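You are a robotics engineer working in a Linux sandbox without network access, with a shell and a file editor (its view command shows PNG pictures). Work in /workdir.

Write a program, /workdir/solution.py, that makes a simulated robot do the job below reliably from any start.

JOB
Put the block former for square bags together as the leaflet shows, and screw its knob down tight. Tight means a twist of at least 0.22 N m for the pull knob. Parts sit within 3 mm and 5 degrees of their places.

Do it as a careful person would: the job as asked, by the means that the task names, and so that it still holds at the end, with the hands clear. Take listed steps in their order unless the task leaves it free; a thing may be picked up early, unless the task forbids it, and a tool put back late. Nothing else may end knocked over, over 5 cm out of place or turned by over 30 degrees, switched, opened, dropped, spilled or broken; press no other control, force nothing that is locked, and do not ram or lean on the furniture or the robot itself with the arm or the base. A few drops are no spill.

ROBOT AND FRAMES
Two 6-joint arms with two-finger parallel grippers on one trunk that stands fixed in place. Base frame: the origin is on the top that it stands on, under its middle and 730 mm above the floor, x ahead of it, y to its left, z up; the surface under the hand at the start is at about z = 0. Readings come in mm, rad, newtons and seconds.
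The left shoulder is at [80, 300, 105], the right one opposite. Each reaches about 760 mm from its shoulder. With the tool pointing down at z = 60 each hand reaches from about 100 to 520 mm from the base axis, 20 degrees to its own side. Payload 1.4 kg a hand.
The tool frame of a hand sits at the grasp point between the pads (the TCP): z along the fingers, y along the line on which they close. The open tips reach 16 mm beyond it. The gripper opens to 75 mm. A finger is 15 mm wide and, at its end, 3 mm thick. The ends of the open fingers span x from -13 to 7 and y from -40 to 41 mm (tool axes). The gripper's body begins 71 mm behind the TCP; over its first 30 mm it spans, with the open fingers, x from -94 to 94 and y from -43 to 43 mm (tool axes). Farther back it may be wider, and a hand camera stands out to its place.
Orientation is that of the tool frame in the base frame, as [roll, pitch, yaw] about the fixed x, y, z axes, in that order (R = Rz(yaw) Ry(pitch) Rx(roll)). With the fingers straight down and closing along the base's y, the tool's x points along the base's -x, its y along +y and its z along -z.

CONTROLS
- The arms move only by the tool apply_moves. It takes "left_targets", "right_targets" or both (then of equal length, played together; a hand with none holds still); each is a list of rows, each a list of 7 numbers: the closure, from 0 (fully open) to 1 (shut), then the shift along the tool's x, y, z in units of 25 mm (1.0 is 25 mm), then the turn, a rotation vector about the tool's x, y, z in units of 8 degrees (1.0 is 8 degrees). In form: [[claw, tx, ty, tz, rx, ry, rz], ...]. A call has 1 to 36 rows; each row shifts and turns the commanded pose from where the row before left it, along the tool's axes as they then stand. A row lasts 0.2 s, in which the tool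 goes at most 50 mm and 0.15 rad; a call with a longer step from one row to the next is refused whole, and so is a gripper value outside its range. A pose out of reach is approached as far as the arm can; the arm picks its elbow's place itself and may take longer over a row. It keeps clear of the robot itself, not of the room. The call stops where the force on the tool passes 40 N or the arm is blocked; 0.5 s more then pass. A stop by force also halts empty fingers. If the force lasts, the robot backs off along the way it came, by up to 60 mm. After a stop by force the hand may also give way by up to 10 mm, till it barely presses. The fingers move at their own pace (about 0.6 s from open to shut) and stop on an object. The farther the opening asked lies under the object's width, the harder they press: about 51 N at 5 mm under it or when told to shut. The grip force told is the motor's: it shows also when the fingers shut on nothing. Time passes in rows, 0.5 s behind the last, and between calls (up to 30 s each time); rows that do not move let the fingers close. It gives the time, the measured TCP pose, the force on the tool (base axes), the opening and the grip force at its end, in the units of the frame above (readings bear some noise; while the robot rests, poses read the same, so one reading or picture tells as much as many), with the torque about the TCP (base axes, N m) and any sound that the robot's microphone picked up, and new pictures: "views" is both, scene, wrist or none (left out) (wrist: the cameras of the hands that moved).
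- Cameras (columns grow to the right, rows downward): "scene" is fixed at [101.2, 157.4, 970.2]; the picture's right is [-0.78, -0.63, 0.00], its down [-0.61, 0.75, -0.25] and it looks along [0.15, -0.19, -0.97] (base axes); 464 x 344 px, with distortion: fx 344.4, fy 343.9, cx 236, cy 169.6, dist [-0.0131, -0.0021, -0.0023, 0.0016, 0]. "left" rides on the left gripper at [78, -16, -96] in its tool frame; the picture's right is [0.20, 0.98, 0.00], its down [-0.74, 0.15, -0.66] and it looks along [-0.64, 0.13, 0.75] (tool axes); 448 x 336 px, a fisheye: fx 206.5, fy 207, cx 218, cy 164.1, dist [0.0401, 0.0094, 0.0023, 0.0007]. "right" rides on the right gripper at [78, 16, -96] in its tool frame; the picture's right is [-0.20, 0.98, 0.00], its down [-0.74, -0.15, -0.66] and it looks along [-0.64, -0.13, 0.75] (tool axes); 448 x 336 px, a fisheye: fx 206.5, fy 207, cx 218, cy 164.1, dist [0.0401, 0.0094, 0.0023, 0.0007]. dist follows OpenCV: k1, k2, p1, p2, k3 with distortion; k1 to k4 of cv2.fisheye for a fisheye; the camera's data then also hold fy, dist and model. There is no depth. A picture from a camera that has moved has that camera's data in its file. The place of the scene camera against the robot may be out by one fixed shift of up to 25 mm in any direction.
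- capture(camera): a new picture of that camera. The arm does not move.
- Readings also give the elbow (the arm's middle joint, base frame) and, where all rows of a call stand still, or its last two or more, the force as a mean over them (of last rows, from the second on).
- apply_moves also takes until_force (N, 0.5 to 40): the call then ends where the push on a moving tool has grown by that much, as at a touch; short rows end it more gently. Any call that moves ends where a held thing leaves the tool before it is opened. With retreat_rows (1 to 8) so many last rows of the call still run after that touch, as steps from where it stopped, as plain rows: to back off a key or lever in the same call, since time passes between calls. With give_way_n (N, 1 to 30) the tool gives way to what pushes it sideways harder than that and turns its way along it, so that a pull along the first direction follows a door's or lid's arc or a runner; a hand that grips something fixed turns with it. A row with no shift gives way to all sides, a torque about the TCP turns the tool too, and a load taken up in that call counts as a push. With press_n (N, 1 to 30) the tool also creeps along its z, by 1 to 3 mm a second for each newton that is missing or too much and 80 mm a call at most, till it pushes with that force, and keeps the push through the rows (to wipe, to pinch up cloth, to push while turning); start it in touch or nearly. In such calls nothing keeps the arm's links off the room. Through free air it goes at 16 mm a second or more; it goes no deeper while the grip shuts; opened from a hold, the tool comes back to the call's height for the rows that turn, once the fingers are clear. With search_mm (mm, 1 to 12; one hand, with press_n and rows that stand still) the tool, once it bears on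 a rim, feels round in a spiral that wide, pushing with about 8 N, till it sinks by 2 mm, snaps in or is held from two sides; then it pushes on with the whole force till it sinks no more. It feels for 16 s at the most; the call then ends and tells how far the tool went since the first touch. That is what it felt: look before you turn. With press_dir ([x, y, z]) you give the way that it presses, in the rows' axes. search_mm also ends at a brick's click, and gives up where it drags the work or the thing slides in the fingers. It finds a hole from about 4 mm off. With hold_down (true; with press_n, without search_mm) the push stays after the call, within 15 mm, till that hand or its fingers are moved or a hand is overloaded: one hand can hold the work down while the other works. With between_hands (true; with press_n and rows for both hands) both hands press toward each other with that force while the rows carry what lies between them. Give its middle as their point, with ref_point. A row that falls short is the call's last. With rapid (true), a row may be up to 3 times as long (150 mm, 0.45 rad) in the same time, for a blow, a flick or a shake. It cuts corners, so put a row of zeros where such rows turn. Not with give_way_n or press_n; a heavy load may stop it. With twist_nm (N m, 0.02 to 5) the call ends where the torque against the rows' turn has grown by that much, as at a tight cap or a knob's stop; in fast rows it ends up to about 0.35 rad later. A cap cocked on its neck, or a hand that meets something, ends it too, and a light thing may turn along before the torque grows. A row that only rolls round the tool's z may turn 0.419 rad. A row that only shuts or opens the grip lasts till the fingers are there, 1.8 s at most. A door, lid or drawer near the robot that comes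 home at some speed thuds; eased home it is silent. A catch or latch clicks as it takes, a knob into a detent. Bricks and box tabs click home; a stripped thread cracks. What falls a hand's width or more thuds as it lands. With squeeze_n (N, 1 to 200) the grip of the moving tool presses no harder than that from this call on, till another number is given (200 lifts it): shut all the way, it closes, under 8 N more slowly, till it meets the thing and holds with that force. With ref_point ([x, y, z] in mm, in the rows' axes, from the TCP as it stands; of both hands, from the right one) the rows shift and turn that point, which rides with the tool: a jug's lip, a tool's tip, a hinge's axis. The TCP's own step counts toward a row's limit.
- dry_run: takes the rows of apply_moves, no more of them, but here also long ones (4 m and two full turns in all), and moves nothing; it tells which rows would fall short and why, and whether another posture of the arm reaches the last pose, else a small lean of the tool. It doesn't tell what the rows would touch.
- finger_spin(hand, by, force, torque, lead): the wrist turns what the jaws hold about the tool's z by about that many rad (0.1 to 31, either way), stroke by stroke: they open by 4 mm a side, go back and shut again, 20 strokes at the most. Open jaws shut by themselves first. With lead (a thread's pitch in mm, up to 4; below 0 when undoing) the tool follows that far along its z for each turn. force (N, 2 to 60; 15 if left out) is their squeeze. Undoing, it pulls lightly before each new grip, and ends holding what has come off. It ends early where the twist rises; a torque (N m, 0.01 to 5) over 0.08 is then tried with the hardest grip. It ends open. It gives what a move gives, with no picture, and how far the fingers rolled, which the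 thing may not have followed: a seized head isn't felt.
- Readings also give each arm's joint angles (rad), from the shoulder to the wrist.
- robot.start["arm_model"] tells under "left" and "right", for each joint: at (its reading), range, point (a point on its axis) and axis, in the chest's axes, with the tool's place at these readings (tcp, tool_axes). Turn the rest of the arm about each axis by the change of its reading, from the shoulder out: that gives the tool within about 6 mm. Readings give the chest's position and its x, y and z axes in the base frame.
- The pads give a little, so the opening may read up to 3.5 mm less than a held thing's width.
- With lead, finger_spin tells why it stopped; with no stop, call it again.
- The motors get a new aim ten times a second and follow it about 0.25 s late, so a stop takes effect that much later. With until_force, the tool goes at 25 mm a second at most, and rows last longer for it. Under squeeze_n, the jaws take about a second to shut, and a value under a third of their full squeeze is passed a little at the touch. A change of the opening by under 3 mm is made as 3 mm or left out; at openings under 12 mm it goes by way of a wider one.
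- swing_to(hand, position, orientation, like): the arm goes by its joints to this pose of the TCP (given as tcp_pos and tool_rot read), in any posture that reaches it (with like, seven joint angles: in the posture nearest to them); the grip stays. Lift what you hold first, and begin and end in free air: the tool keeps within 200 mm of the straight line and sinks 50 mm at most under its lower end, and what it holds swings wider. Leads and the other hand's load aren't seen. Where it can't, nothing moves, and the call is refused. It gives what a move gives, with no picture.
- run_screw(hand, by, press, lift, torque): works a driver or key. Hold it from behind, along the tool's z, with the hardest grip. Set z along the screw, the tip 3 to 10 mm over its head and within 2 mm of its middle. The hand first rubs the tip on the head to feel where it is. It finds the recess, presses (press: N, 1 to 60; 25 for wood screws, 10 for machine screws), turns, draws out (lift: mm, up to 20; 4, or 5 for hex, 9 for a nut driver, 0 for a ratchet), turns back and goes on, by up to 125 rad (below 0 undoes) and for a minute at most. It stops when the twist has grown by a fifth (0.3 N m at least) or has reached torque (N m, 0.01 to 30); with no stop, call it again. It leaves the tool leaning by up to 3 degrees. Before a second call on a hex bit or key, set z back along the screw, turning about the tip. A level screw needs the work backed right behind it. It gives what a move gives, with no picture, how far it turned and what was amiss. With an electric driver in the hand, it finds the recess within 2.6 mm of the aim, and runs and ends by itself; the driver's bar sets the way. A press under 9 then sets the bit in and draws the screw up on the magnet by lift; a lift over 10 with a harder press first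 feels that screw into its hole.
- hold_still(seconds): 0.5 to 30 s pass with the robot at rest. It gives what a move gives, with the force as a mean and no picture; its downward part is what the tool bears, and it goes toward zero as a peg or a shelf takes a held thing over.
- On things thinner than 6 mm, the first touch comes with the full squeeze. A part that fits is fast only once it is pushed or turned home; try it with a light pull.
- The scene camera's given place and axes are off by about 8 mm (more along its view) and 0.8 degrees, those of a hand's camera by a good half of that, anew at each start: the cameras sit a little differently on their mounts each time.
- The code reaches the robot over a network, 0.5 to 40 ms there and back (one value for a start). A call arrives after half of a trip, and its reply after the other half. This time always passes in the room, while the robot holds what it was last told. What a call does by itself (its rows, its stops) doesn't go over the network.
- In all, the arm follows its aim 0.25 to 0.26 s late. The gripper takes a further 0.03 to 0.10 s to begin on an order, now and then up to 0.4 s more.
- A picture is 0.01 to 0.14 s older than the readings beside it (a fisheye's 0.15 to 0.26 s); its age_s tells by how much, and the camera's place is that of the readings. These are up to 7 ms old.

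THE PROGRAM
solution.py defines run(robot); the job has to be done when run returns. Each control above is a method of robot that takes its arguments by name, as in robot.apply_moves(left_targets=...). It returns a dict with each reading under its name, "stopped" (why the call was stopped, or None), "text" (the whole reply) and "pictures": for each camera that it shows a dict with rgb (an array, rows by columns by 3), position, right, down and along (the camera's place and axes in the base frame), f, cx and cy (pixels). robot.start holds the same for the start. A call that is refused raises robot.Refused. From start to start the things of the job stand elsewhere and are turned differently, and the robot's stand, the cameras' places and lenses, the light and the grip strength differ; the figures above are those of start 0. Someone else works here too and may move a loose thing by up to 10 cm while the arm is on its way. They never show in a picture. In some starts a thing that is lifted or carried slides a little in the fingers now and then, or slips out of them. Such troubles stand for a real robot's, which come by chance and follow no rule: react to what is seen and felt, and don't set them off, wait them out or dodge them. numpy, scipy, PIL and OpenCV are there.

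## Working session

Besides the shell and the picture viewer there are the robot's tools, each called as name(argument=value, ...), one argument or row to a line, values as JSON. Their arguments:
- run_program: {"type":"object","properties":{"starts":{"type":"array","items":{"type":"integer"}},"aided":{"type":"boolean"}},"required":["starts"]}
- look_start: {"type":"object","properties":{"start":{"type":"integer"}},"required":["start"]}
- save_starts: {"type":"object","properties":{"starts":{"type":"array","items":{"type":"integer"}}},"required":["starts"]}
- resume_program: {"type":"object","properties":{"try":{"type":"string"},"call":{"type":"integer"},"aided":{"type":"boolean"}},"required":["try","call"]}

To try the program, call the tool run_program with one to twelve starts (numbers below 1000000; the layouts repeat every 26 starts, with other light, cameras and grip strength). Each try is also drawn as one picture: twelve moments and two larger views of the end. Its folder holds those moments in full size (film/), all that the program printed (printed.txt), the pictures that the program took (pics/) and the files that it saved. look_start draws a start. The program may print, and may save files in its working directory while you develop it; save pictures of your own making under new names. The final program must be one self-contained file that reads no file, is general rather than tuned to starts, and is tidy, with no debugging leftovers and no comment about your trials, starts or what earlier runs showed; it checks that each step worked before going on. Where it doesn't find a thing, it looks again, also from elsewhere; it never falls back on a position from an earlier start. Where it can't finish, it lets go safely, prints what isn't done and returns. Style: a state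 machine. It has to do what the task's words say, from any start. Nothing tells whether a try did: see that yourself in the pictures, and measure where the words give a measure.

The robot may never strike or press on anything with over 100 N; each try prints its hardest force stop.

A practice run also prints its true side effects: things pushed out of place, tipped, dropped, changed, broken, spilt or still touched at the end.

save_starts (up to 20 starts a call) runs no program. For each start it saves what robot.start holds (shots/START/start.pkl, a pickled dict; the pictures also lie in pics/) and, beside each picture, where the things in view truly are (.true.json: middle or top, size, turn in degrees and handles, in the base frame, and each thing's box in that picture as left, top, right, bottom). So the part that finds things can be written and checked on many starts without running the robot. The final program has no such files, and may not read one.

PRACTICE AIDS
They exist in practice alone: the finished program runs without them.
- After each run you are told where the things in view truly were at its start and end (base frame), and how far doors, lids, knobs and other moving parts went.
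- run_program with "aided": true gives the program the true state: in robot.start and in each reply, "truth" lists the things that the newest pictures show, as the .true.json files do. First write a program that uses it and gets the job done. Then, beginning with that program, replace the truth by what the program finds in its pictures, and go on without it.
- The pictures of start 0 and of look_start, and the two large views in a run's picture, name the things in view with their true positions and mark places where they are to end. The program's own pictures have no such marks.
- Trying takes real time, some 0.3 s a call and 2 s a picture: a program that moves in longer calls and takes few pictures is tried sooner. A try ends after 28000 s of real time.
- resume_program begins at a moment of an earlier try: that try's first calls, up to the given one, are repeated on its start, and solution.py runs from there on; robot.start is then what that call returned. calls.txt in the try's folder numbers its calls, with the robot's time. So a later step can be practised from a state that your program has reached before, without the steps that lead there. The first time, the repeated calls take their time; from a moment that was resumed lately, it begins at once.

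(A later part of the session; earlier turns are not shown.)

```bash
cd /workdir && cat src/j_job.py
```

```text
# ----------------------------------------------------------------------------
# The job, as a state machine: each state does one thing, checks it and names the next
# ----------------------------------------------------------------------------
# Postures (bearing, radius, height, lean, roll) from which the hand cameras look over the table;
# the first ones are high and turned inward, so they are safe before anything is known of the room
FIRST_VIEWS = [(5, 230, 335, 42), (45, 230, 335, 42)]
MORE_VIEWS = [(35, 230, 280, 30), (60, 190, 190, 10, 30), (10, 200, 205, 14), (-10, 230, 280, 30),
              (-35, 200, 205, 14), (-20, 200, 190, 15, 80), (-35, 230, 335, 42)]
PARKING = [(-35, 230, 335, 42), (-25, 190, 335, 42), (-10, 180, 335, 42), (5, 180, 335, 42)]
SEARCH_POINTS = np.array([(x, y, 20.0) for x in (130, 310, 490) for y in (-440, -220, 0, 220, 440)])
MOST_TROUBLES, MOST_MOVES = 24, 60
# mm over the rim at which a part is lined up, and where to aim (along, aside) after each miss
GAP = 4.5
AIMS = np.array([(0, 0), (0, 0), (0, 1.1), (0, -1.1), (1.1, 0), (-0.9, 0)])
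# mm by which a dovetail is held outward as it enters, so that the blocks' faces clear each other,
# and the inward step, foot first, that leaves no play between them in the end
DOVETAILED, OUTWARD = ('filler', 'gusset'), 1.2
INWARD = np.array([-3.5, 0, 0, 0, 1.5 * DEG, 0])
# mm by which the held core seems nearer to the camera than it is
CORE_ALLOWANCE = 1.2
# mm aside, mm up and degrees by which a part may be off before it is put home again
TOLERANCE = np.array([2.4, 2.8, 3.5])
# mm by which the knob comes down in a turn, and the most steps of 6 degrees in one stroke
THREAD_PITCH, STROKE = 1.25, 24
KNOB_GRIP, KNOB_OPENING = aimed((0, 0, 25), 0.0, 16 * DEG), 56.0
# N m: what the wrist reads while the knob runs free, and the twist beyond that which is aimed for
IDLE_TWIST, TIGHT_TWIST = 0.12, 0.42


class Job:
    def __init__(self, robot):
        self.rig = Rig(robot)
        self.scene = Scene(self.rig)
        self.planner = Planner(self.scene)
        self.move, self.arm, self.part = None, self.rig.arms[0], None
        self.troubles = self.moves = self.misses = self.vain_searches = 0
        self.refits, self.askew, self.inspected = collections.Counter(), [], False
        self.focus, self.eyes = np.array([300.0, 0.0, 20.0]), []
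        self.seat_turn, self.grip, self.wound, self.twist = np.eye(4), KNOB_GRIP, 0.0, 0.0

    def run(self, state):
        while state:
            state = self.step(state)
        self.report()

    def step(self, state):
        try:
            return state()
        except (Trouble, ValueError, LookupError, cv2.error) as trouble:
            print(f'{state.__name__}: {trouble}')
            self.troubles += 1
            if state == self.abandon:
                return None
            return self.recover if self.troubles < MOST_TROUBLES + 4 else self.abandon

    def report(self):
        scene = self.scene
        undone = [f'the {name} is not in place' for name in scene.free_seats()]
        undone += [f'the {name} does not sit right' for name in self.askew]
        if self.twist < TIGHT_TWIST or scene.misfit('knob')[1] > 3:
            undone.append('the knob is not screwed down tight')
        print('Not done: ' + '; '.join(undone) if undone else
              f'The former is put together, and its knob is tight with {self.twist:.2f} N m.')

    # Moving about
    def travel(self, arm, goal):
        arm.get_in_step()
        path = Room(self.scene, arm).route(goal)
        path[-1] = goal + arm.lead_for(goal - ([arm.joints] + path)[-2])
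        arm.follow([joints for joints in path for _ in range(2)], pace=24.0 if arm.load else 30.0)

    def park(self, arm):
        postures = np.array([arm.posture(*posture) for posture in PARKING])
        gaps = Room(self.scene, arm, with_other=False).clearance(postures, arm.opening)[:, 0]
        goal = postures[np.minimum(gaps, 1.5 * MARGIN).argmax()]
        if np.abs(goal - arm.joints).max() > 0.15:
            self.travel(arm, goal)

    def back_off(self, arm):
        """Draw the hand back along its fingers, as far as there is room behind it."""
        tool = arm.tool()
        path = np.nan_to_num([arm.eased(tool @ shift(z=-back)) for back in (0, NEAR / 2, NEAR, HOVER)])
        gaps = Room(self.scene, arm, []).clearance(path, arm.opening)[:, 0]
        free = np.cumprod((arm.chain.slack(path) > 0) & (gaps > min(gaps[0], 10) - 3)).astype(bool)
        if free[1]:
            arm.follow(list(path[free][1:] + arm.lead.mean(0)), pace=16.0)

    def look_at(self, target):
        """A search in a close picture of a point, taken from where none was taken lately."""
        options = []
        for distances in ((230, 300), (380, 450)):
            for arm in self.rig.seeing:
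                for joints, eye in zip(*Room(self.scene, arm, with_other=False).viewpoints(target, distances)):
                    novelty = min([length(eye - other) for other in self.eyes[-8:]] + [220])
                    options.append((novelty - 0.1 * length((joints - arm.joints) * JOINT_TRAVEL), arm, joints, eye))
            if options:
                break
        if not options:
            return None
        _, arm, joints, eye = max(options, key=lambda option: option[0])
        self.eyes.append(eye)
        self.park(arm.other)
        self.travel(arm, joints)
        sight = self.scene.look(arm, search=True)
        self.scene.map_table([sight])
        return sight

    def best_turn(self, frame, rise=LIFT):
        """Of the poses that the part's symmetry makes equal, the one that suits the chosen grasp."""
        room = Room(self.scene, self.arm, [part for part in self.scene.parts if part is not self.part], with_other=False)
        costs = grasp_costs(room, self.part.kind, frame, [self.move.grasp], rise).ravel()
        if np.isinf(costs.min()):
            return most_like(self.part.kind, frame, self.part.where()), False
        return (frame @ alike(self.part.kind))[costs.argmin()], True

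    # Finding the parts
    def survey(self):
        """Rise, check each camera against its fingers, and find the leaflet, the wall and the first parts."""
        scene = self.scene
        scene.sights = [Sight(arm, self.rig.robot.start['pictures'][arm.side]) for arm in self.rig.seeing]
        scene.find_leaflet(anew=True)
        for arm in self.rig.arms:
            tool = arm.tool()
            heights = np.linspace(15, FIRST_VIEWS[0][2] - tool[2, 3], 9)
            arm.follow([arm.eased(shift(z=height) @ tool) for height in heights] + [arm.posture(*FIRST_VIEWS[0])])
        for arm in self.rig.seeing:
            for view in FIRST_VIEWS:
                arm.follow([arm.posture(*view)])
                scene.sights.append(Sight(arm, arm.picture()))
            arm.follow([arm.posture(*PARKING[-1])])
            if not any(scene.measure_mount(sight) for sight in scene.sights[::-1] if sight.arm is arm):
                print(f'the {arm.side} camera could not be checked against the fingers')
        scene.find_leaflet(anew=True)
        for sight in scene.sights:
            scene.study(sight)
        scene.find_leaflet()
        scene.map_table(scene.sights)
        return self.look_around

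    def look_around(self):
        scene = self.scene
        for arm in self.rig.seeing:
            self.park(arm.other)
            for view in MORE_VIEWS:
                goal = arm.posture(*view)
                if arm.chain.slack(goal) > 0.02 and Room(scene, arm).clearance(goal[None], arm.opening)[0, 0] > MARGIN:
                    self.travel(arm, goal)
                    scene.sights.append(scene.look(arm, search=True))
                    scene.find_wall()
        scene.map_table(scene.sights)
        scene.sights = []
        return self.plan

    def seek(self):
        """Look over the table piece by piece, from where things went wrong outward, till no part is missing."""
        self.scene.shaken = self.scene.puzzled = True
        self.vain_searches += 1
        for target in sorted(SEARCH_POINTS, key=lambda point: length(point - self.focus)):
            if self.look_at(target) and not self.scene.missing():
                self.vain_searches = 0
                break
        return self.plan

    def inspect(self):
        """Before the cover goes on: see from two sides how the blocks stand on the sole."""
        self.scene.jostle(1.5, 1.0)
        for side in (50, -50):
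            self.look_at(carry(self.planner.site, (side, 0, 30)))
        self.inspected = True
        return self.plan

    # Deciding what to do next
    def plan(self):
        scene, planner = self.scene, self.planner
        wanted = [SEATS[name].kind for name in scene.free_seats()]
        self.part, self.misses, self.moves = scene.seated.get('knob'), 0, self.moves + 1
        if self.twist >= TIGHT_TWIST or self.troubles >= MOST_TROUBLES or self.moves > MOST_MOVES:
            return self.finish
        if not wanted:
            return self.reach_knob
        self.askew = [name for name in scene.seated if (scene.misfit(name) > (3, 3, 5)).any()]
        if scene.missing() and self.vain_searches < (1 if scene.loose(wanted[0]) else 3):
            return self.seek
        if not scene.loose(wanted[0]):
            print(f'a {wanted[0]} is nowhere to be found')
            return self.finish
        if scene.seated:
            planner.site = scene.seated['sole'].frame
        elif planner.site is None:
            planner.choose_site()
        if wanted[0] == 'cover' and not self.inspected:
            return self.inspect
        self.move = self.refit(wanted[0]) or planner.next_move(wanted[0])
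        self.arm, self.part = self.move.arm, self.move.part
        if isinstance(self.move, Shove):
            print(f'the {self.arm.side} hand shoves the {self.part.kind} into the open')
            return self.shove
        print(f'the {self.arm.side} hand takes the {self.part.kind} to ' + ('its seat' if self.move.seat else 'a free spot'))
        return self.approach

    def refit(self, next_kind):
        """The move that puts a part home again, if one of the last to go in does not sit right."""
        for name in list(self.scene.seated)[1:][-2 if next_kind == 'cover' else -1:]:
            allowed = TOLERANCE * (1 if next_kind in ('cover', 'knob') else (2.5, 1, 2.5))
            if (self.scene.misfit(name) > allowed).any() and self.refits[name] < 2:
                print(f'the {name} does not sit right')
                self.refits[name] += 1
                return self.planner.refit(name)
        return None

    # Taking a part
    def approach(self):
        arm, part, grasp = self.arm, self.part, self.move.grasp
        self.park(arm.other)
        arm.set_opening(grasp.opening)
        part.frame = planned = self.best_turn(part.frame)[0]
        self.travel(arm, arm.eased(planned @ grasp.tool @ shift(z=-HOVER)))
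        part.nearest = np.inf
        sight = self.scene.look(arm, search=True)
        if part not in self.scene.parts:
            self.focus = part.middle()
            return self.plan
        if part.sight is not sight:
            raise Trouble(f'the {part.kind} is not seen where it should be')
        moved = step_between(planned, part.frame)
        in_place = length(moved[:3]) < 20 and length(moved[3:]) < 18 * DEG
        if in_place and self.best_turn(part.frame)[1] and arm.can_reach(part.frame @ grasp.tool):
            return self.grasp
        self.planner.shun(self.move, 3.0 * in_place)
        return self.plan

    def grasp(self):
        arm, part, grasp = self.arm, self.part, self.move.grasp
        was_seated = part.seat is not None
        arm.creep([part.frame @ grasp.tool @ shift(z=-back) for back in (NEAR + 15, NEAR)], pace=10.0)
        if self.scene.look(arm) is not part.sight:
            raise Trouble(f'the {part.kind} is no longer seen')
        goal = part.frame @ grasp.tool
        if not arm.creep([goal @ shift(z=-back) for back in (26, 15, 6, 0)], give=7.0):
            raise Trouble(f'the hand met something on its way to the {part.kind}')
        arm.set_opening(0.0)
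        if not -5.0 < arm.opening - grasp.width < 4.0:
            raise Trouble(f'the jaws did not shut on the {part.kind} as they should')
        self.scene.take(part, arm)
        tool = arm.tool()
        arm.creep([shift(z=height) @ tool for height in (14, 28)], learning=0.01, pace=8.0)
        self.check_load()
        if self.move.seat in (None, 'sole'):
            return self.set_down
        self.seat_turn = np.eye(4)
        frame = self.seat_frame()
        if was_seated:
            self.seat_turn = inverse(frame) @ most_like(part.kind, frame, part.where())
            return self.insert if self.has_entered() else self.try_again
        self.seat_turn = inverse(frame) @ self.best_turn(frame, SEATS[self.move.seat].slide + 12)[0]
        return self.bring

    def check_load(self):
        sight = self.scene.look(self.arm)
        if sight is not self.part.sight:
            raise Trouble(f'the {self.part.kind} is not seen in the hand')
        if length(step_between(inverse(self.part.frame), self.move.grasp.tool)[3:]) > 25 * DEG:
            raise Trouble(f'the {self.part.kind} has swung round in the hand')
        return sight

    # Setting a part down on the table
    def set_down(self):
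        arm, part = self.arm, self.part
        spot = self.best_turn(self.planner.site if self.move.seat else self.move.spot)[0]
        self.travel(arm, arm.eased(shift(z=28) @ spot @ inverse(part.frame)))
        self.scene.look(arm)
        goal = spot @ inverse(part.frame)
        arm.creep([shift(z=height) @ goal for height in (16, 9, 3)], give=10.0, learning=0.008)
        arm.creep([shift(z=-3) @ goal], learning=0.0)
        return self.release

    def release(self):
        arm, part, name = self.arm, self.part, self.move.seat
        arm.relax()
        left = abs(part.where()[2, 3] - SEATS[name].place[2, 3]) if name else 0.0
        arm.set_opening(self.move.grasp.opening)
        self.scene.let_go(arm, name)
        if name:
            self.scene.jostle(3.0, 2.0)
            self.rig.belief.fade(part.slot, 1, spread_of((0, 0, left / 2 if SEATS[name].anchor else 0), 0))
            self.inspected = name in ('cover', 'knob')
            self.planner.shunned.clear()
        self.back_off(arm)
        if self.scene.look(arm, search=not name) is not part.sight:
            raise Trouble(f'the {part.kind} is not seen where it was put')
        return self.plan

    # Fitting a part into its seat
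    def seat_frame(self, squared=0.0):
        """The seat as the neighbouring part offers it, or (squared 1) where it belongs on the sole."""
        seat, seated = SEATS[self.move.seat], self.scene.seated
        frame = seated[seat.anchor].frame @ inverse(SEATS[seat.anchor].place) @ seat.place
        place = most_like(seat.kind, seated['sole'].frame @ seat.place, frame)
        step = step_between(frame, place) * (0, 1, 0, 0, 0, 1) + INWARD * (seat.kind in DOVETAILED)
        return frame @ nudge(squared * step)

    def over_seat(self, height, offset=(0.0, 0.0), squared=0.0):
        """The tool pose that holds the part this far over its seat, and this far along and aside."""
        return self.seat_frame(squared) @ shift(*offset, height) @ self.seat_turn @ inverse(self.part.frame)

    def aim(self):
        kind, toward_camera = self.part.kind, (self.seat_turn @ inverse(self.part.frame))[:2, 0]
        if kind in DOVETAILED:
            return AIMS[self.misses] + (OUTWARD, 0)
        return 1.4 * AIMS[self.misses] + CORE_ALLOWANCE * toward_camera * (kind == 'core')

    def bring(self):
        """Hold the part beside its seat, where one picture shows both."""
        arm, seat = self.arm, SEATS[self.move.seat]
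        room = Room(self.scene, arm)

        def ease(offset):
            joints = np.nan_to_num(arm.solve(self.over_seat(seat.slide + 12, offset)))
            return min(arm.chain.slack(joints), 0.15) + min(room.clearance(joints[None], arm.opening, self.part)[0, 0], 15) / 100

        beside = max((0, 60.0), (0, -60.0), key=ease)
        self.scene.jostle(1.5, 1.0)
        sights = []
        for height in (seat.slide + 30, seat.slide + 12):
            self.travel(arm, arm.eased(self.over_seat(height, beside)))
            sights.append(self.check_load())
        if not any(map(self.scene.former_in, sights)):
            raise Trouble('the former is not seen where it should be')
        arm.creep([self.over_seat(seat.slide + 26, offset) for offset in (beside, self.aim())], pace=14.0)
        return self.align

    def align(self):
        arm, seat = self.arm, SEATS[self.move.seat]
        arm.creep([self.over_seat(seat.slide + 14, self.aim())])
        for _ in range(6):
            arm.settle(self.over_seat(seat.slide + GAP, self.aim()), 0.5, self.foot())
            if self.check_load().former_missed:
                return self.try_again
            if arm.miss(self.over_seat(seat.slide + GAP, self.aim()), self.foot()) < 0.8:
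                break
        return self.start_thread if seat.kind == 'knob' else self.insert

    def foot(self):
        """The middle of the held part's lower end, in the tool frame."""
        return (self.part.frame @ inverse(self.seat_turn))[:3, 3]

    def height_left(self):
        return carry(self.arm.tool(), self.foot())[2] - SEATS[self.move.seat].place[2, 3]

    def has_entered(self):
        """Whether the held part is down in its guide, and neither on its rim nor beside it."""
        if self.move.seat in (None, 'sole'):
            return False
        seat, held = SEATS[self.move.seat], inverse(self.seat_frame()) @ self.part.where() @ inverse(self.seat_turn)
        beside = length(carry(held, seat.slide / 2 * UP)[:2]) > (6.3 if seat.kind in DOVETAILED else 12)
        return not beside and held[2, 3] < seat.slide - (-1 if seat.kind == 'knob' else 12)

    def insert(self):
        """Feel the part in, slide it down, and on the way steer it to its place on the sole."""
        arm, seat, foot = self.arm, SEATS[self.move.seat], self.foot()
        entry = seat.slide - np.array([2, 7, 12, 18])
        heights = [*entry[entry > 5], *np.arange(entry[-1] - 13, 8, -13.0), 3, -2, -7]
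        depths = [seat.slide - height for height in heights if height < self.height_left() + 2]
        poses = [self.over_seat(seat.slide - depth, self.aim() * np.interp(depth, (8, 25), (1, 0)),
                                np.interp(depth / seat.slide, (0.25, 0.8), (0, 1))) for depth in depths]
        lead, feeling = arm.lead.copy(), sum(depth <= 18 for depth in depths)
        if not feeling or arm.creep(poses[:feeling], foot, 4.0, 0.001, 2.0):
            arm.creep(poses[feeling:], foot, 5.0, 0.002)
        if 4 < self.height_left() < seat.slide - 8:
            arm.relax()
            tool, left = arm.tool(), self.height_left()
            arm.creep([shift(z=-drop) @ tool for drop in np.linspace(6, left + 6, int(left / 10) + 2)], foot, 8.0, 0.0)
        arm.lead[:] = lead
        if self.height_left() < seat.slide - 12:
            self.scene.jostle(2.0, 1.5)
            self.scene.look(arm)
        return self.release if self.has_entered() else self.try_again

    def try_again(self):
        self.misses += 1
        tool, rise = self.arm.tool(), max(SEATS[self.move.seat].slide - self.height_left(), 0) + 10
        self.arm.creep([shift(z=height) @ tool for height in np.arange(rise, 0, -18)[::-1]])
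        self.scene.jostle(3.0, 2.0)
        if self.misses >= len(AIMS):
            raise Trouble(f'the {self.part.kind} does not go in')
        return self.bring

    # Screwing the knob down
    def on_knob(self, angle, height=None):
        """The tool pose that holds the knob, turned by this angle about the stud."""
        height = max(SEATS['knob'].slide - 0.5 - THREAD_PITCH * self.wound / (2 * np.pi), 0) if height is None else height
        return self.seat_frame() @ upright(0, 0, angle, height) @ self.seat_turn @ self.grip

    def knob_angle(self):
        return yaw_of(inverse(self.seat_frame()) @ self.arm.tool() @ inverse(self.seat_turn @ self.grip))

    def strokes(self, arm):
        """The clockwise strokes, as runs of angles, that an arm can make with ease."""
        angles = np.arange(360, -360, -6) * DEG
        joints = np.nan_to_num(arm.solve(np.array([self.on_knob(angle) for angle in angles])))
        gaps = Room(self.scene, arm, self.scene.loose(), with_other=False).clearance(joints, KNOB_OPENING)[:, 0]
        able = (arm.chain.slack(joints) > 0.09) & (gaps > 10) & (not arm.dazzled)
        return [angles[run] for run in np.split(np.arange(len(able)), np.flatnonzero(np.diff(able)) + 1) if able[run[0]]]

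    def longest_stroke(self):
        options = [(arm, run) for arm in (self.arm, self.arm.other) for run in self.strokes(arm) if len(run) > 5]
        if not options:
            raise Trouble('the knob cannot be turned where the former stands')
        return max(options, key=lambda option: min(len(option[1]), STROKE))

    def swing(self):
        """The middle part of the stroke in which the hand now is."""
        now = self.knob_angle()
        run = min(self.strokes(self.arm), key=lambda run: np.abs(run - now).min(), default=np.array([now]))
        spare = max(len(run) - STROKE, 0) // 2
        return run[spare:len(run) - spare]

    def start_thread(self):
        """Set the knob on the stud and turn it; if the thread has taken, it holds against a light pull."""
        arm, top, aim = self.arm, SEATS['knob'].slide, pose(self.seat_frame()[:3, :2] @ self.aim())
        self.grip, self.wound = inverse(self.part.frame), 0.0
        arm.creep([aim @ self.on_knob(0, top + gap) for gap in (2, -1, -3)], learning=0.001, pace=2.0)
        angles = np.linspace(0, min(self.swing()[-1], -20 * DEG), 12)
        arm.sweep([aim @ self.on_knob(angle, top - 1) for angle in angles], push=4.0)
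        arm.relax()
        before = arm.tool()
        arm.creep([shift(z=7) @ before], learning=0.0)
        if arm.tool()[2, 3] - before[2, 3] > 4.0:
            return self.try_again
        arm.creep([before], learning=0.0)
        self.let_knob_go()
        self.scene.let_go(arm, 'knob')
        self.grip, self.wound = KNOB_GRIP, -angles[-1]
        return self.wind

    def reach_knob(self):
        """Come back, with open jaws, to the knob that stands on the stud."""
        self.grip = KNOB_GRIP
        self.arm, angles = self.longest_stroke()
        arm, angle = self.arm, angles[len(angles) // 2]
        self.park(arm.other)
        arm.set_opening(KNOB_OPENING)
        self.travel(arm, arm.eased(self.on_knob(angle) @ shift(z=-HOVER)))
        self.scene.jostle(3.0, 3.0)
        if not self.scene.former_in(self.scene.look(arm)):
            raise Trouble('the former is not seen where it should be')
        if not arm.creep([self.on_knob(angle) @ shift(z=-back) for back in (NEAR, 20, 10, 2)], give=7.0):
            raise Trouble('the hand met something on its way to the knob')
        return self.wind

    def let_knob_go(self):
        self.arm.relax()
        self.arm.set_opening(KNOB_OPENING)
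        self.arm.get_in_step()

    def grip_knob(self, angle):
        """Swing the open jaws back round the knob, see where the former now stands, and shut them."""
        arm = self.arm
        now = angle - (angle - self.knob_angle() + 1) % (2 * np.pi) + 1
        arm.sweep([shift(z=2) @ self.on_knob(each) for each in np.linspace(now, angle, 14)])
        self.scene.jostle(2.0, 3.0)
        if not self.scene.former_in(self.scene.look(arm)):
            raise Trouble('the former is not seen under the hand')
        arm.settle(self.on_knob(angle), 1.5, np.zeros(3))
        arm.set_opening(0.0)
        if abs(arm.opening - self.move.grasp.width) > 3:
            raise Trouble('the jaws did not shut on the knob')

    def wind(self):
        """One stroke of the knob, bearing down in the last turns; a growing twist means that it is home."""
        arm, angles = self.arm, self.swing()
        push = np.interp(self.wound / (2 * np.pi), (2, 4), (3.0, 13.0))
        if len(angles) <= min(len(self.longest_stroke()[1]), STROKE) / 2:
            self.back_off(arm)
            return self.reach_knob
        self.grip_knob(angles[0])
        try:
            for run, options in ((angles[:3], {}), (angles[2:], {'twist_nm': 0.14})):
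                arm.sweep([self.on_knob(angle) for angle in run], push, **options)
                snug = arm.twist > IDLE_TWIST + 0.14
                if snug:
                    break
        except Stopped:
            snug = True
        self.wound += max(abs(wrap(angles[0] - self.knob_angle())), 15 * DEG)
        self.let_knob_go()
        if self.wound > 2 * np.pi * (SEATS['knob'].slide / THREAD_PITCH + 4):
            raise Trouble('the knob turns without coming down')
        return self.tighten if snug else self.wind

    def tighten(self):
        """Bearing down keeps the former from turning along until the twist is high enough."""
        arm, angles = self.arm, self.swing()
        angle, push = angles[len(angles) // 3], 10.0
        self.grip_knob(angle)
        for count in range(12):
            arm.sweep([self.on_knob(angle - step * DEG) for step in range(4)], push)
            angle -= 3 * DEG
            if arm.twist > IDLE_TWIST + TIGHT_TWIST or count > 3 and arm.twist < IDLE_TWIST + 0.08:
                break
            push = min(push + 2.5, 25.0)
        self.twist = arm.twist - IDLE_TWIST
        self.let_knob_go()
        if self.twist < TIGHT_TWIST:
            return self.wind
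        self.back_off(arm)
        self.scene.jostle(2.0, 3.0)
        self.scene.look(arm)
        return self.finish

    # When something has gone wrong
    def recover(self):
        """Find out whether the hand still holds its part, and get it free of things."""
        arm, part = self.arm, self.part
        self.scene.shaken = True
        arm.get_in_step()
        if not part:
            return self.seek
        self.planner.shun(self.move, 3.0)
        if arm.load:
            arm.set_opening(0.0)
            if arm.opening > self.move.grasp.width - 8:
                return self.release if self.has_entered() else self.put_away
            print(f'the {part.kind} has slipped out of the hand')
            self.scene.let_go(arm)
            if self.scene.seated and footprint_gap(FORMER, self.scene.seated['sole'].frame, part.middle()) < 5:
                self.scene.forget(part)
        arm.relax()
        arm.set_opening(self.move.grasp.opening)
        self.back_off(arm)
        return self.review

    def shove(self):
        """Set the shut fingers down behind a part and push it over the table."""
        arm, part, travel = self.arm, self.part, self.move.travel
        self.park(arm.other)
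        arm.set_opening(0.0)
        self.travel(arm, arm.eased(shift(z=HOVER) @ part.frame @ self.move.grasp.tool))
        self.scene.look(arm)
        start, way = part.frame @ self.move.grasp.tool, travel / length(travel)
        if not arm.creep([shift(z=height) @ start for height in (50, 30, 15, 5, 0)], give=7.0):
            raise Trouble(f'the hand met something on its way behind the {part.kind}')
        arm.creep([pose(share * (travel + SHOVE_RUN_UP * way)) @ start for share in np.arange(1, 7) / 6], give=10.0)
        tool = arm.tool()
        part.frame = at_rest(part.kind, pose(tool[:3, 3] - start[:3, 3] - SHOVE_RUN_UP * way) @ part.frame)
        self.rig.belief.fade(part.slot, 0, doubt_on_table(15, 15))
        arm.creep([pose(height * UP - 8 * way) @ tool for height in (5, 40, HOVER)])
        return self.review

    def put_away(self):
        self.move = self.planner.put_away(self.part, self.arm, self.move.grasp)
        self.arm.creep([shift(z=15) @ self.arm.tool()])
        return self.set_down

    def review(self):
        """Look from several sides at where the part should be; if it is not seen there, it is not there."""
        scene, part, seen = self.scene, self.part, False
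        self.focus = part.middle()
        if scene.seated:
            scene.jostle(3.0, 2.0)
        for _ in range(4):
            sight = self.look_at(self.focus)
            seen |= sight is not None and part.sight is sight
            if not scene.missing() and (seen or part not in scene.parts):
                break
        if not seen:
            scene.forget(part)
        return self.plan

    def abandon(self):
        """Nothing else works: lower what the hand holds until it bears, and let go."""
        arm, tool = self.arm, self.arm.tool()
        if arm.load and tool[2, 3] > 25:
            arm.creep([shift(z=-drop) @ tool for drop in np.arange(8, tool[2, 3] - 15, 8)], give=6.0)
        arm.relax()
        arm.set_opening(FULL_OPENING)
        self.back_off(arm)

    def finish(self):
        for arm in (self.arm, self.arm.other):
            self.park(arm)


def run(robot):
    job = Job(robot)
    job.run(job.survey)
```

```bash
cd /workdir && cat src/i_planner.py
```

```text
# ----------------------------------------------------------------------------
# Choosing grasps, the place to build, and places to set a part down in between
# ----------------------------------------------------------------------------
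Grasp = collections.namedtuple('Grasp', 'tool width opening cost for_seat')
Move = collections.namedtuple('Move', 'part arm grasp seat spot')
Shove = collections.namedtuple('Shove', 'part arm grasp travel')
RELAY_COST, BUILDING_GAP, RESCUE_GAP = 10.0, 42.0, 120.0
LIFT, NEAR, HOVER = 15.0, 38.0, 75.0
SHOVE_HEIGHT, SHOVE_RUN_UP = 9.0, 14.0


def low_tips(lean, cant):
    """The height of the grasp point at which the open fingers' tips just clear the table."""
    return 2.0 + FINGER_TIP * np.cos(lean * DEG) + 5.8 * abs(np.sin(lean * DEG)) + 33 * abs(np.sin(cant * DEG))


# A way to hold a part, in its own frame: where, the fingers' heading, lean and cant (degrees), the
# width between the pads, how awkward it is, and whether the part can be put into its seat so
Hold = collections.namedtuple('Hold', 'spot heading lean cant width cost for_seat', defaults=[False])


def steep_holds(spot, heading, width, leans):
    """Holds from the side, with the camera over or under the fingers; they also reach a part that lies."""
    return [Hold(spot, heading + 180 * (side < 0), side * lean, 0, width, 3 + lean / 15)
            for lean in leans for side in (1, -1)]


def block_holds(kind):
    shape, holds = SHAPES[kind], []
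    faces = {'core': [(0, 0, -14, 35)], 'filler': [(0, -2, -11, 45), (180, 2, 4, 45)],
             'gusset': [(0, 2.5, -8, 29), (180, 5, 8, 45)]}
    for heading, x, shallow, steepest in faces[kind]:
        holds += [Hold((x, 0, 87), heading, lean, 0, 2 * HALF_WIDTH, abs(lean - 27) / 15, 24 <= lean <= steepest)
                  for lean in (-15, 0, 12, 24, 29, 35, 45)]
        holds += steep_holds((shallow, 0, 87), heading, 2 * HALF_WIDTH, (55, 64, 72))
        holds += steep_holds((shallow, 0, 50), heading, 2 * HALF_WIDTH, (70, 90))
        y = (-21 if kind == 'gusset' else 0) * np.sign(90 - heading)
        holds += steep_holds((0, y, 84), 90 - heading, shape.high[0] - shape.low[0], (35, 45, 55, 64, 72))
        holds += steep_holds((0, y, 50), 90 - heading, shape.high[0] - shape.low[0], (70, 90))
    return holds


def holds_for(kind):
    if kind == 'sole':
        return [Hold((0, 0, 80), heading, lean, 0, 12.0, abs(lean - 20) / 20, True) for heading in (0, 90)
                for lean in (-15, 0, 12, 25, 37, 50)] + steep_holds((0, -8, 75), 90, 12.0, (62, 70, 100))
    if kind == 'cover':
        return [Hold((x, 0, low_tips(lean, cant)), 0, lean, cant, 2 * HALF_WIDTH,
                     abs(lean - 18) / 12 + abs(x) / 20 + abs(cant), lean > 5 and x == cant == 0)
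                for lean, x, cant in itertools.product((-15, 0, 10, 16, 22, 29, 36), (0, -40, 40), (0, -6, 6))]
    if kind == 'knob':
        holds = [Hold((0, 0, 25), 15, lean, 0, 37.0, abs(lean - 18) / 12, 10 < lean < 35) for lean in (-20, 0, 14, 22, 30, 38)]
        return (holds + steep_holds((-4.8, -1.3, 27), 15, 37.0, (35, 48, 75, 90))
                + steep_holds((-5.8, -1.55, 16.5), 15, 37.0, (122, 135, 148)))
    return block_holds(kind)


@functools.lru_cache(maxsize=None)
def grasps_for(kind):
    """Each hold with wide and with narrow jaws; those that the part's symmetry repeats are left out."""
    return [Grasp(aimed(hold.spot, hold.heading * DEG, hold.lean * DEG) @ turn(x=hold.cant * DEG), hold.width,
                  min(hold.width + spare, FULL_OPENING), hold.cost + extra, hold.for_seat)
            for hold in holds_for(kind) for spare, extra in ((26, 0), (13, 3))]


def grasp_costs(room, kind, frames, grasps, rise=LIFT):
    """How awkward it is to hold a part (inf: it cannot be done): by pose, turn of symmetry and grasp."""
    arm = room.arm
    frames = np.reshape(frames, (-1, 1, 4, 4)) @ alike(kind)
    tools = frames[:, :, None] @ np.array([grasp.tool for grasp in grasps])
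    openings, usable = np.array([grasp.opening for grasp in grasps]), (tools[..., 2, 2] < -0.2) & (not arm.dazzled)
    slack, gaps = np.zeros(usable.shape), np.zeros(usable.shape)
    slack[usable] = np.minimum(arm.slack(tools[usable]), arm.slack(shift(z=rise) @ tools[usable]))
    for opening in set(openings):
        able = (slack > 0.04) & (openings == opening)
        if able.any():
            visited = [shift(z=rise) @ tools[able]] + [tools[able] @ shift(z=-back) for back in (0, NEAR, HOVER)]
            gap, lowest = room.clearance(np.nan_to_num(arm.solve(np.concatenate(visited))), opening).T
            gaps[able] = (gap * (lowest > 0)).reshape(len(visited), -1).min(0)
    awkward = 25 * np.maximum(0.2 - slack, 0) + 0.5 * np.maximum(12 - gaps, 0)
    return np.where(gaps > 2.5, [grasp.cost for grasp in grasps] + awkward, np.inf)


class Planner:
    def __init__(self, scene):
        self.scene, self.arms = scene, scene.rig.arms
        self.site, self.shunned = None, collections.defaultdict(float)

    def shun(self, move, cost):
        """Make a grasp that did not work, and those like it, dearer till the next part is seated."""
        steps = np.array([step_between(move.grasp.tool, grasp.tool) for grasp in grasps_for(move.part.kind)])
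        self.shunned[move.part.kind, move.arm] += cost * np.exp(-np.linalg.norm(steps / spread_of(30, 10), axis=1))

    def rooms(self, without=None, empty=False, built=False):
        """The room of each arm, with or without the loose parts and the finished former."""
        parts = [part for part in self.scene.parts if part is not without and not part.holder and not empty]
        extra = [FORMER.boxes[0] @ inverse(self.site)] if built else []
        return [Room(self.scene, arm, parts, extra, with_other=False) for arm in self.arms]

    def pick_costs(self, part, rooms=None):
        """The cost of taking a part where it stands: by arm and grasp."""
        grasps = grasps_for(part.kind)
        return np.array([grasp_costs(room, part.kind, part.frame, grasps)[0].min(0) + self.shunned[part.kind, room.arm]
                         for room in rooms or self.rooms(part)])

    @staticmethod
    def seat_costs(name, sites, rooms):
        """The cost of bringing a part into its seat: by site, arm and grasp."""
        seat, sites = SEATS[name], np.reshape(sites, (-1, 4, 4))
        grasps = grasps_for(seat.kind)
        usable = np.array([index for index, grasp in enumerate(grasps) if grasp.for_seat][::2])
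        costs = np.full((len(sites), 2, len(grasps)), np.inf)
        for side, room in enumerate(rooms):
            found = grasp_costs(room, seat.kind, sites @ seat.place, [grasps[index] for index in usable], seat.slide + 12)
            costs[:, side, usable] = costs[:, side, usable + 1] = found.min(1)
        return costs

    @staticmethod
    def pairing(picks, seats):
        """The ways to share out parts among seats, and the cost of each way by site."""
        ways = list(itertools.permutations(range(len(picks)), len(seats)))
        totals = [sum(np.minimum((picks[index] + seat).min((1, 2)), seat.min((1, 2)) + RELAY_COST)
                      for index, seat in zip(way, seats)) for way in ways]
        return ways, np.array(totals)

    @staticmethod
    def site_gaps(sites, part):
        """How far a part stays from the former at each site."""
        outline = carry(part.frame, part.shape.points[::6])
        return np.array([footprint_gap(FORMER, site, outline).min() for site in sites])

    def choose_site(self):
        """Where to build: both hands can work there, and few parts have to be set down on the way."""
        sites = np.array([upright(x, y, yaw * DEG) for x in range(150, 380, 25) for y in range(-100, 101, 25)
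                          for yaw in range(45, 136, 15)
                          if all(230 < length((x, y, 0) - arm.chain.base) < 430 for arm in self.scene.rig.seeing)])
        rooms = self.rooms(empty=True)
        outlines = FORMER.skeleton @ sites[:, :3, :3].transpose(0, 2, 1) + sites[:, None, :3, 3]
        gaps = rooms[0].gaps(outlines + 50 * UP, 0).min(1)
        sites, totals = sites[gaps > 45], 0.1 * np.maximum(110 - gaps[gaps > 45], 0)
        for kind in SHAPES:
            parts = self.scene.loose(kind)
            seats = [self.seat_costs(name, sites, rooms) for name in self.scene.free_seats(kind)]
            picks = [self.pick_costs(part, rooms) for part in parts]
            totals += self.pairing(picks, seats[:len(parts)])[1].min(0) if parts else 0
            totals += sum(RELAY_COST * np.maximum(seat.min((1, 2)) - 1.5, 0) for seat in seats)
            for part in parts if kind != 'sole' else ():
                gaps = self.site_gaps(sites, part)
                totals += RELAY_COST * (gaps < BUILDING_GAP + 6) + 0.05 * np.maximum(80 - gaps, 0)
                totals += np.maximum(RESCUE_GAP - gaps, 0) * (not is_standing(kind, part.frame))
        if not np.isfinite(totals).any():
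            raise Trouble('there is no room to build the former')
        self.site = sites[totals.argmin()]

    def in_the_way(self):
        """Loose parts that stand too near the site, or that the finished former would shut in."""
        rooms = self.rooms(empty=True, built=True)
        gaps = [(part, self.site_gaps([self.site], part)[0]) for part in self.scene.loose() if part.kind != 'sole']
        return [part for part, gap in gaps
                if gap < BUILDING_GAP or gap < 160 and np.isinf(self.pick_costs(part, rooms).min())]

    def free_spots(self, part, room, way=0):
        """Poses on the bare table, away from the site and from other things; way 0 is standing."""
        poses, spacing = resting_poses(part.kind, 30)[way], 70 if way else 40
        spots = np.array([(x, y, 0.0) for x in range(110, 520, spacing) for y in range(-460, 461, spacing)])
        size = np.linalg.norm(carry(poses[0], part.shape.skeleton)[:, :2], axis=1).max()
        gaps = np.minimum(room.gaps(spots + 8 * UP, size), footprint_gap(FORMER, self.site, spots) - size - BUILDING_GAP + 15)
        around = spots[:, None] + np.array(at_height(circle(size + 10, 8), 0))
        spots = spots[(gaps > 28) & ~self.scene.clutter_at(around).any(1)]
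        return np.array([pose(spot) @ each for spot in spots for each in poses]).reshape(-1, 4, 4)

    def costs_at(self, part, frames, rooms, costs):
        """The best (arm, grasp) choices, and what each costs in all if it also holds the part in each pose."""
        grasps = grasps_for(part.kind)
        choices = [(side, index) for side in (0, 1) for index in np.argsort(costs[side])[:8] if np.isfinite(costs[side, index])]
        return choices, np.array([grasp_costs(rooms[side], part.kind, frames, [grasps[index]]).min((1, 2))
                                  + costs[side, index] for side, index in choices])

    def relay(self, part, picks, onward, way=0):
        """A move to a free spot from which the part can be taken onward, or at least toward the middle."""
        rooms = self.rooms(part, built=True)
        frames = self.free_spots(part, rooms[0], way)
        if not (len(frames) and np.isfinite(picks).any() and np.isfinite(onward).any()):
            return None
        (choices, first), (_, second) = [self.costs_at(part, frames, rooms, costs) for costs in (picks, onward)]
        travel = cdist(frames[:, :2, 3], [part.frame[:2, 3], self.site[:2, 3]]) @ (1 / 300, 1 / 100)
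        totals = first + np.minimum(second.min(0), onward.min() + 3 * RELAY_COST) + travel
        choice, spot = np.unravel_index(totals.argmin(), totals.shape)
        side, index = choices[choice]
        move = Move(part, self.arms[side], grasps_for(part.kind)[index], None, frames[spot])
        return move if np.isfinite(totals.min()) else None

    def stand_up(self, part, picks, seats):
        """A move that stands a part up; a fallen one may first have to be laid down more handily."""
        if is_standing(part.kind, part.frame):
            return self.relay(part, picks, seats)
        rooms, grasps = self.rooms(part, built=True), grasps_for(part.kind)
        standing = self.free_spots(part, rooms[0])[::7]
        raising = np.array([grasp_costs(room, part.kind, standing, grasps).min((0, 1), initial=np.inf) for room in rooms])
        way = min((way for way, down in enumerate(UNDERSIDES[part.kind]) if abs(down[2]) < 0.9), default=0,
                  key=lambda way: (alike(part.kind)[:, :3, :3] @ UNDERSIDES[part.kind][way] @ part.frame[2, :3]).min())
        lying = self.free_spots(part, rooms[0], way)[::5]
        taking = np.array([grasp_costs(room, part.kind, lying, grasps).min((0, 1), initial=np.inf) for room in rooms])
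        direct = (picks + raising).min() < (taking + raising).min() + 1.5 * RELAY_COST
        return ((not direct and self.relay(part, picks, taking + raising, way))
                or self.relay(part, np.where(np.isfinite(raising), picks, np.inf), seats))

    def put_away(self, part, arm, grasp):
        """A move that sets a held part down on a free spot nearby, standing if that can be done."""
        room = self.rooms(built=True)[self.arms.index(arm)]
        grasp = grasp._replace(tool=inverse(part.frame))
        for way in range(len(UNDERSIDES[part.kind])):
            frames = self.free_spots(part, room, way)
            costs = grasp_costs(room, part.kind, frames, [grasp]).min((1, 2))
            if np.isfinite(costs).any():
                travel = cdist(frames[:, :2, 3], [part.middle()[:2], self.site[:2, 3]]).sum(1) / 100
                return Move(part, arm, grasp, None, frames[(costs + travel).argmin()])
        raise Trouble(f'there is no place to set the {part.kind} down')

    def refit(self, name):
        """A move that takes a seated part and puts it home again."""
        part = self.scene.seated[name]
        rooms = self.rooms(part)
        costs = self.pick_costs(part, rooms) + self.seat_costs(name, self.site, rooms)[0]
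        side, index = np.unravel_index(costs.argmin(), costs.shape)
        return Move(part, self.arms[side], grasps_for(part.kind)[index], name, None) if np.isfinite(costs.min()) else None

    def move_aside(self, part):
        seats = [self.seat_costs(name, self.site, self.rooms(empty=True))[0] for name in self.scene.free_seats(part.kind)]
        return self.stand_up(part, self.pick_costs(part), np.min(seats, 0)) if seats else None

    def shove(self, part):
        """A push with the shut fingers that brings a part which cannot be taken out into the open."""
        rooms, outline = self.rooms(part), carry(part.frame, part.shape.skeleton)
        fingers = np.array([aimed((0, 0, 0), heading * DEG, lean * DEG) @ shift(z=-FINGER_TIP)
                            for heading in range(0, 360, 30) for lean in (0, 20, 40, 55)])
        middle, options = part.middle() * (1, 1, 0), []
        for way, distance in itertools.product(np.array(at_height(circle(1.0, 16), 0)), (45.0, 90.0)):
            gaps = rooms[0].gaps(outline + np.linspace(0, distance, 5)[:, None, None] * way, 0).min(1)
            if gaps[1:].min() < min(gaps[0] - 2, 8):
                continue
            start = middle + (((outline - middle) @ way).min() - SHOVE_RUN_UP) * way + SHOVE_HEIGHT * UP
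            tips = [start + HOVER * UP, start, start + (SHOVE_RUN_UP + distance) * way]
            moved = Part(part.kind, pose(distance * way) @ part.frame)
            outcome = min(self.pick_costs(moved, rooms).min(), 60 - min(gaps[-1], 100) / 4) + distance / 30
            for room, whole_room in zip(rooms, self.rooms()):
                joints = np.nan_to_num([room.arm.solve(pose(tip) @ fingers) for tip in tips])
                free = np.min([each.clearance(at, 0.0)[:, 0] for each, at in zip((whole_room, whole_room, room), joints)], 0)
                ease = np.minimum(free, 20) * (room.arm.chain.slack(joints).min(0) > 0.06) * (not room.arm.dazzled)
                if ease.max() > 5:
                    grasp = Grasp(inverse(part.frame) @ pose(start) @ fingers[ease.argmax()], 0.0, 0.0, 0.0, False)
                    options.append((outcome - ease.max() / 4, Shove(part, room.arm, grasp, distance * way)))
        return min(options, key=lambda option: option[0])[1] if options else None

    def next_move(self, kind):
        """The best move toward seating a part of this kind."""
        for part in self.in_the_way():
            move = self.move_aside(part)
            if move:
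                return move
        parts, names = self.scene.loose(kind), self.scene.free_seats(kind)
        picks = [self.pick_costs(part) for part in parts]
        seats = [self.seat_costs(name, self.site, self.rooms(parts[0] if kind == 'sole' else None)) for name in names]
        ways, totals = self.pairing(picks, seats[:len(parts)])
        pairs = [(picks[index] + seat[0], parts[index], picks[index], seat[0], name)
                 for index, seat, name in zip(ways[totals.argmin()], seats, names)]
        for costs, part, pick, seat, name in sorted(pairs, key=lambda pair: pair[0].min()):
            if costs.min() < seat.min() + 1.5 * RELAY_COST:
                side, index = np.unravel_index(costs.argmin(), costs.shape)
                return Move(part, self.arms[side], grasps_for(kind)[index], name, None)
            move = self.stand_up(part, pick, seat)
            if move:
                return move
        return self.make_room(parts[0])

    def make_room(self, part):
        """A part cannot be taken: move a neighbour or the bare sole out of the way, or else shove it."""
        for neighbour in sorted(self.scene.loose(), key=lambda other: length(other.middle() - part.middle()))[1:3]:
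            move = length(neighbour.middle() - part.middle()) < 170 and self.move_aside(neighbour)
            if move:
                return move
        if list(self.scene.seated) == ['sole'] and self.site_gaps([self.site], part)[0] < RESCUE_GAP / 2:
            self.scene.seated.pop('sole').seat = None
            self.choose_site()
            return self.next_move('sole')
        move = self.shove(part)
        if not move:
            raise Trouble(f'the {part.kind} cannot be taken')
        return move
```

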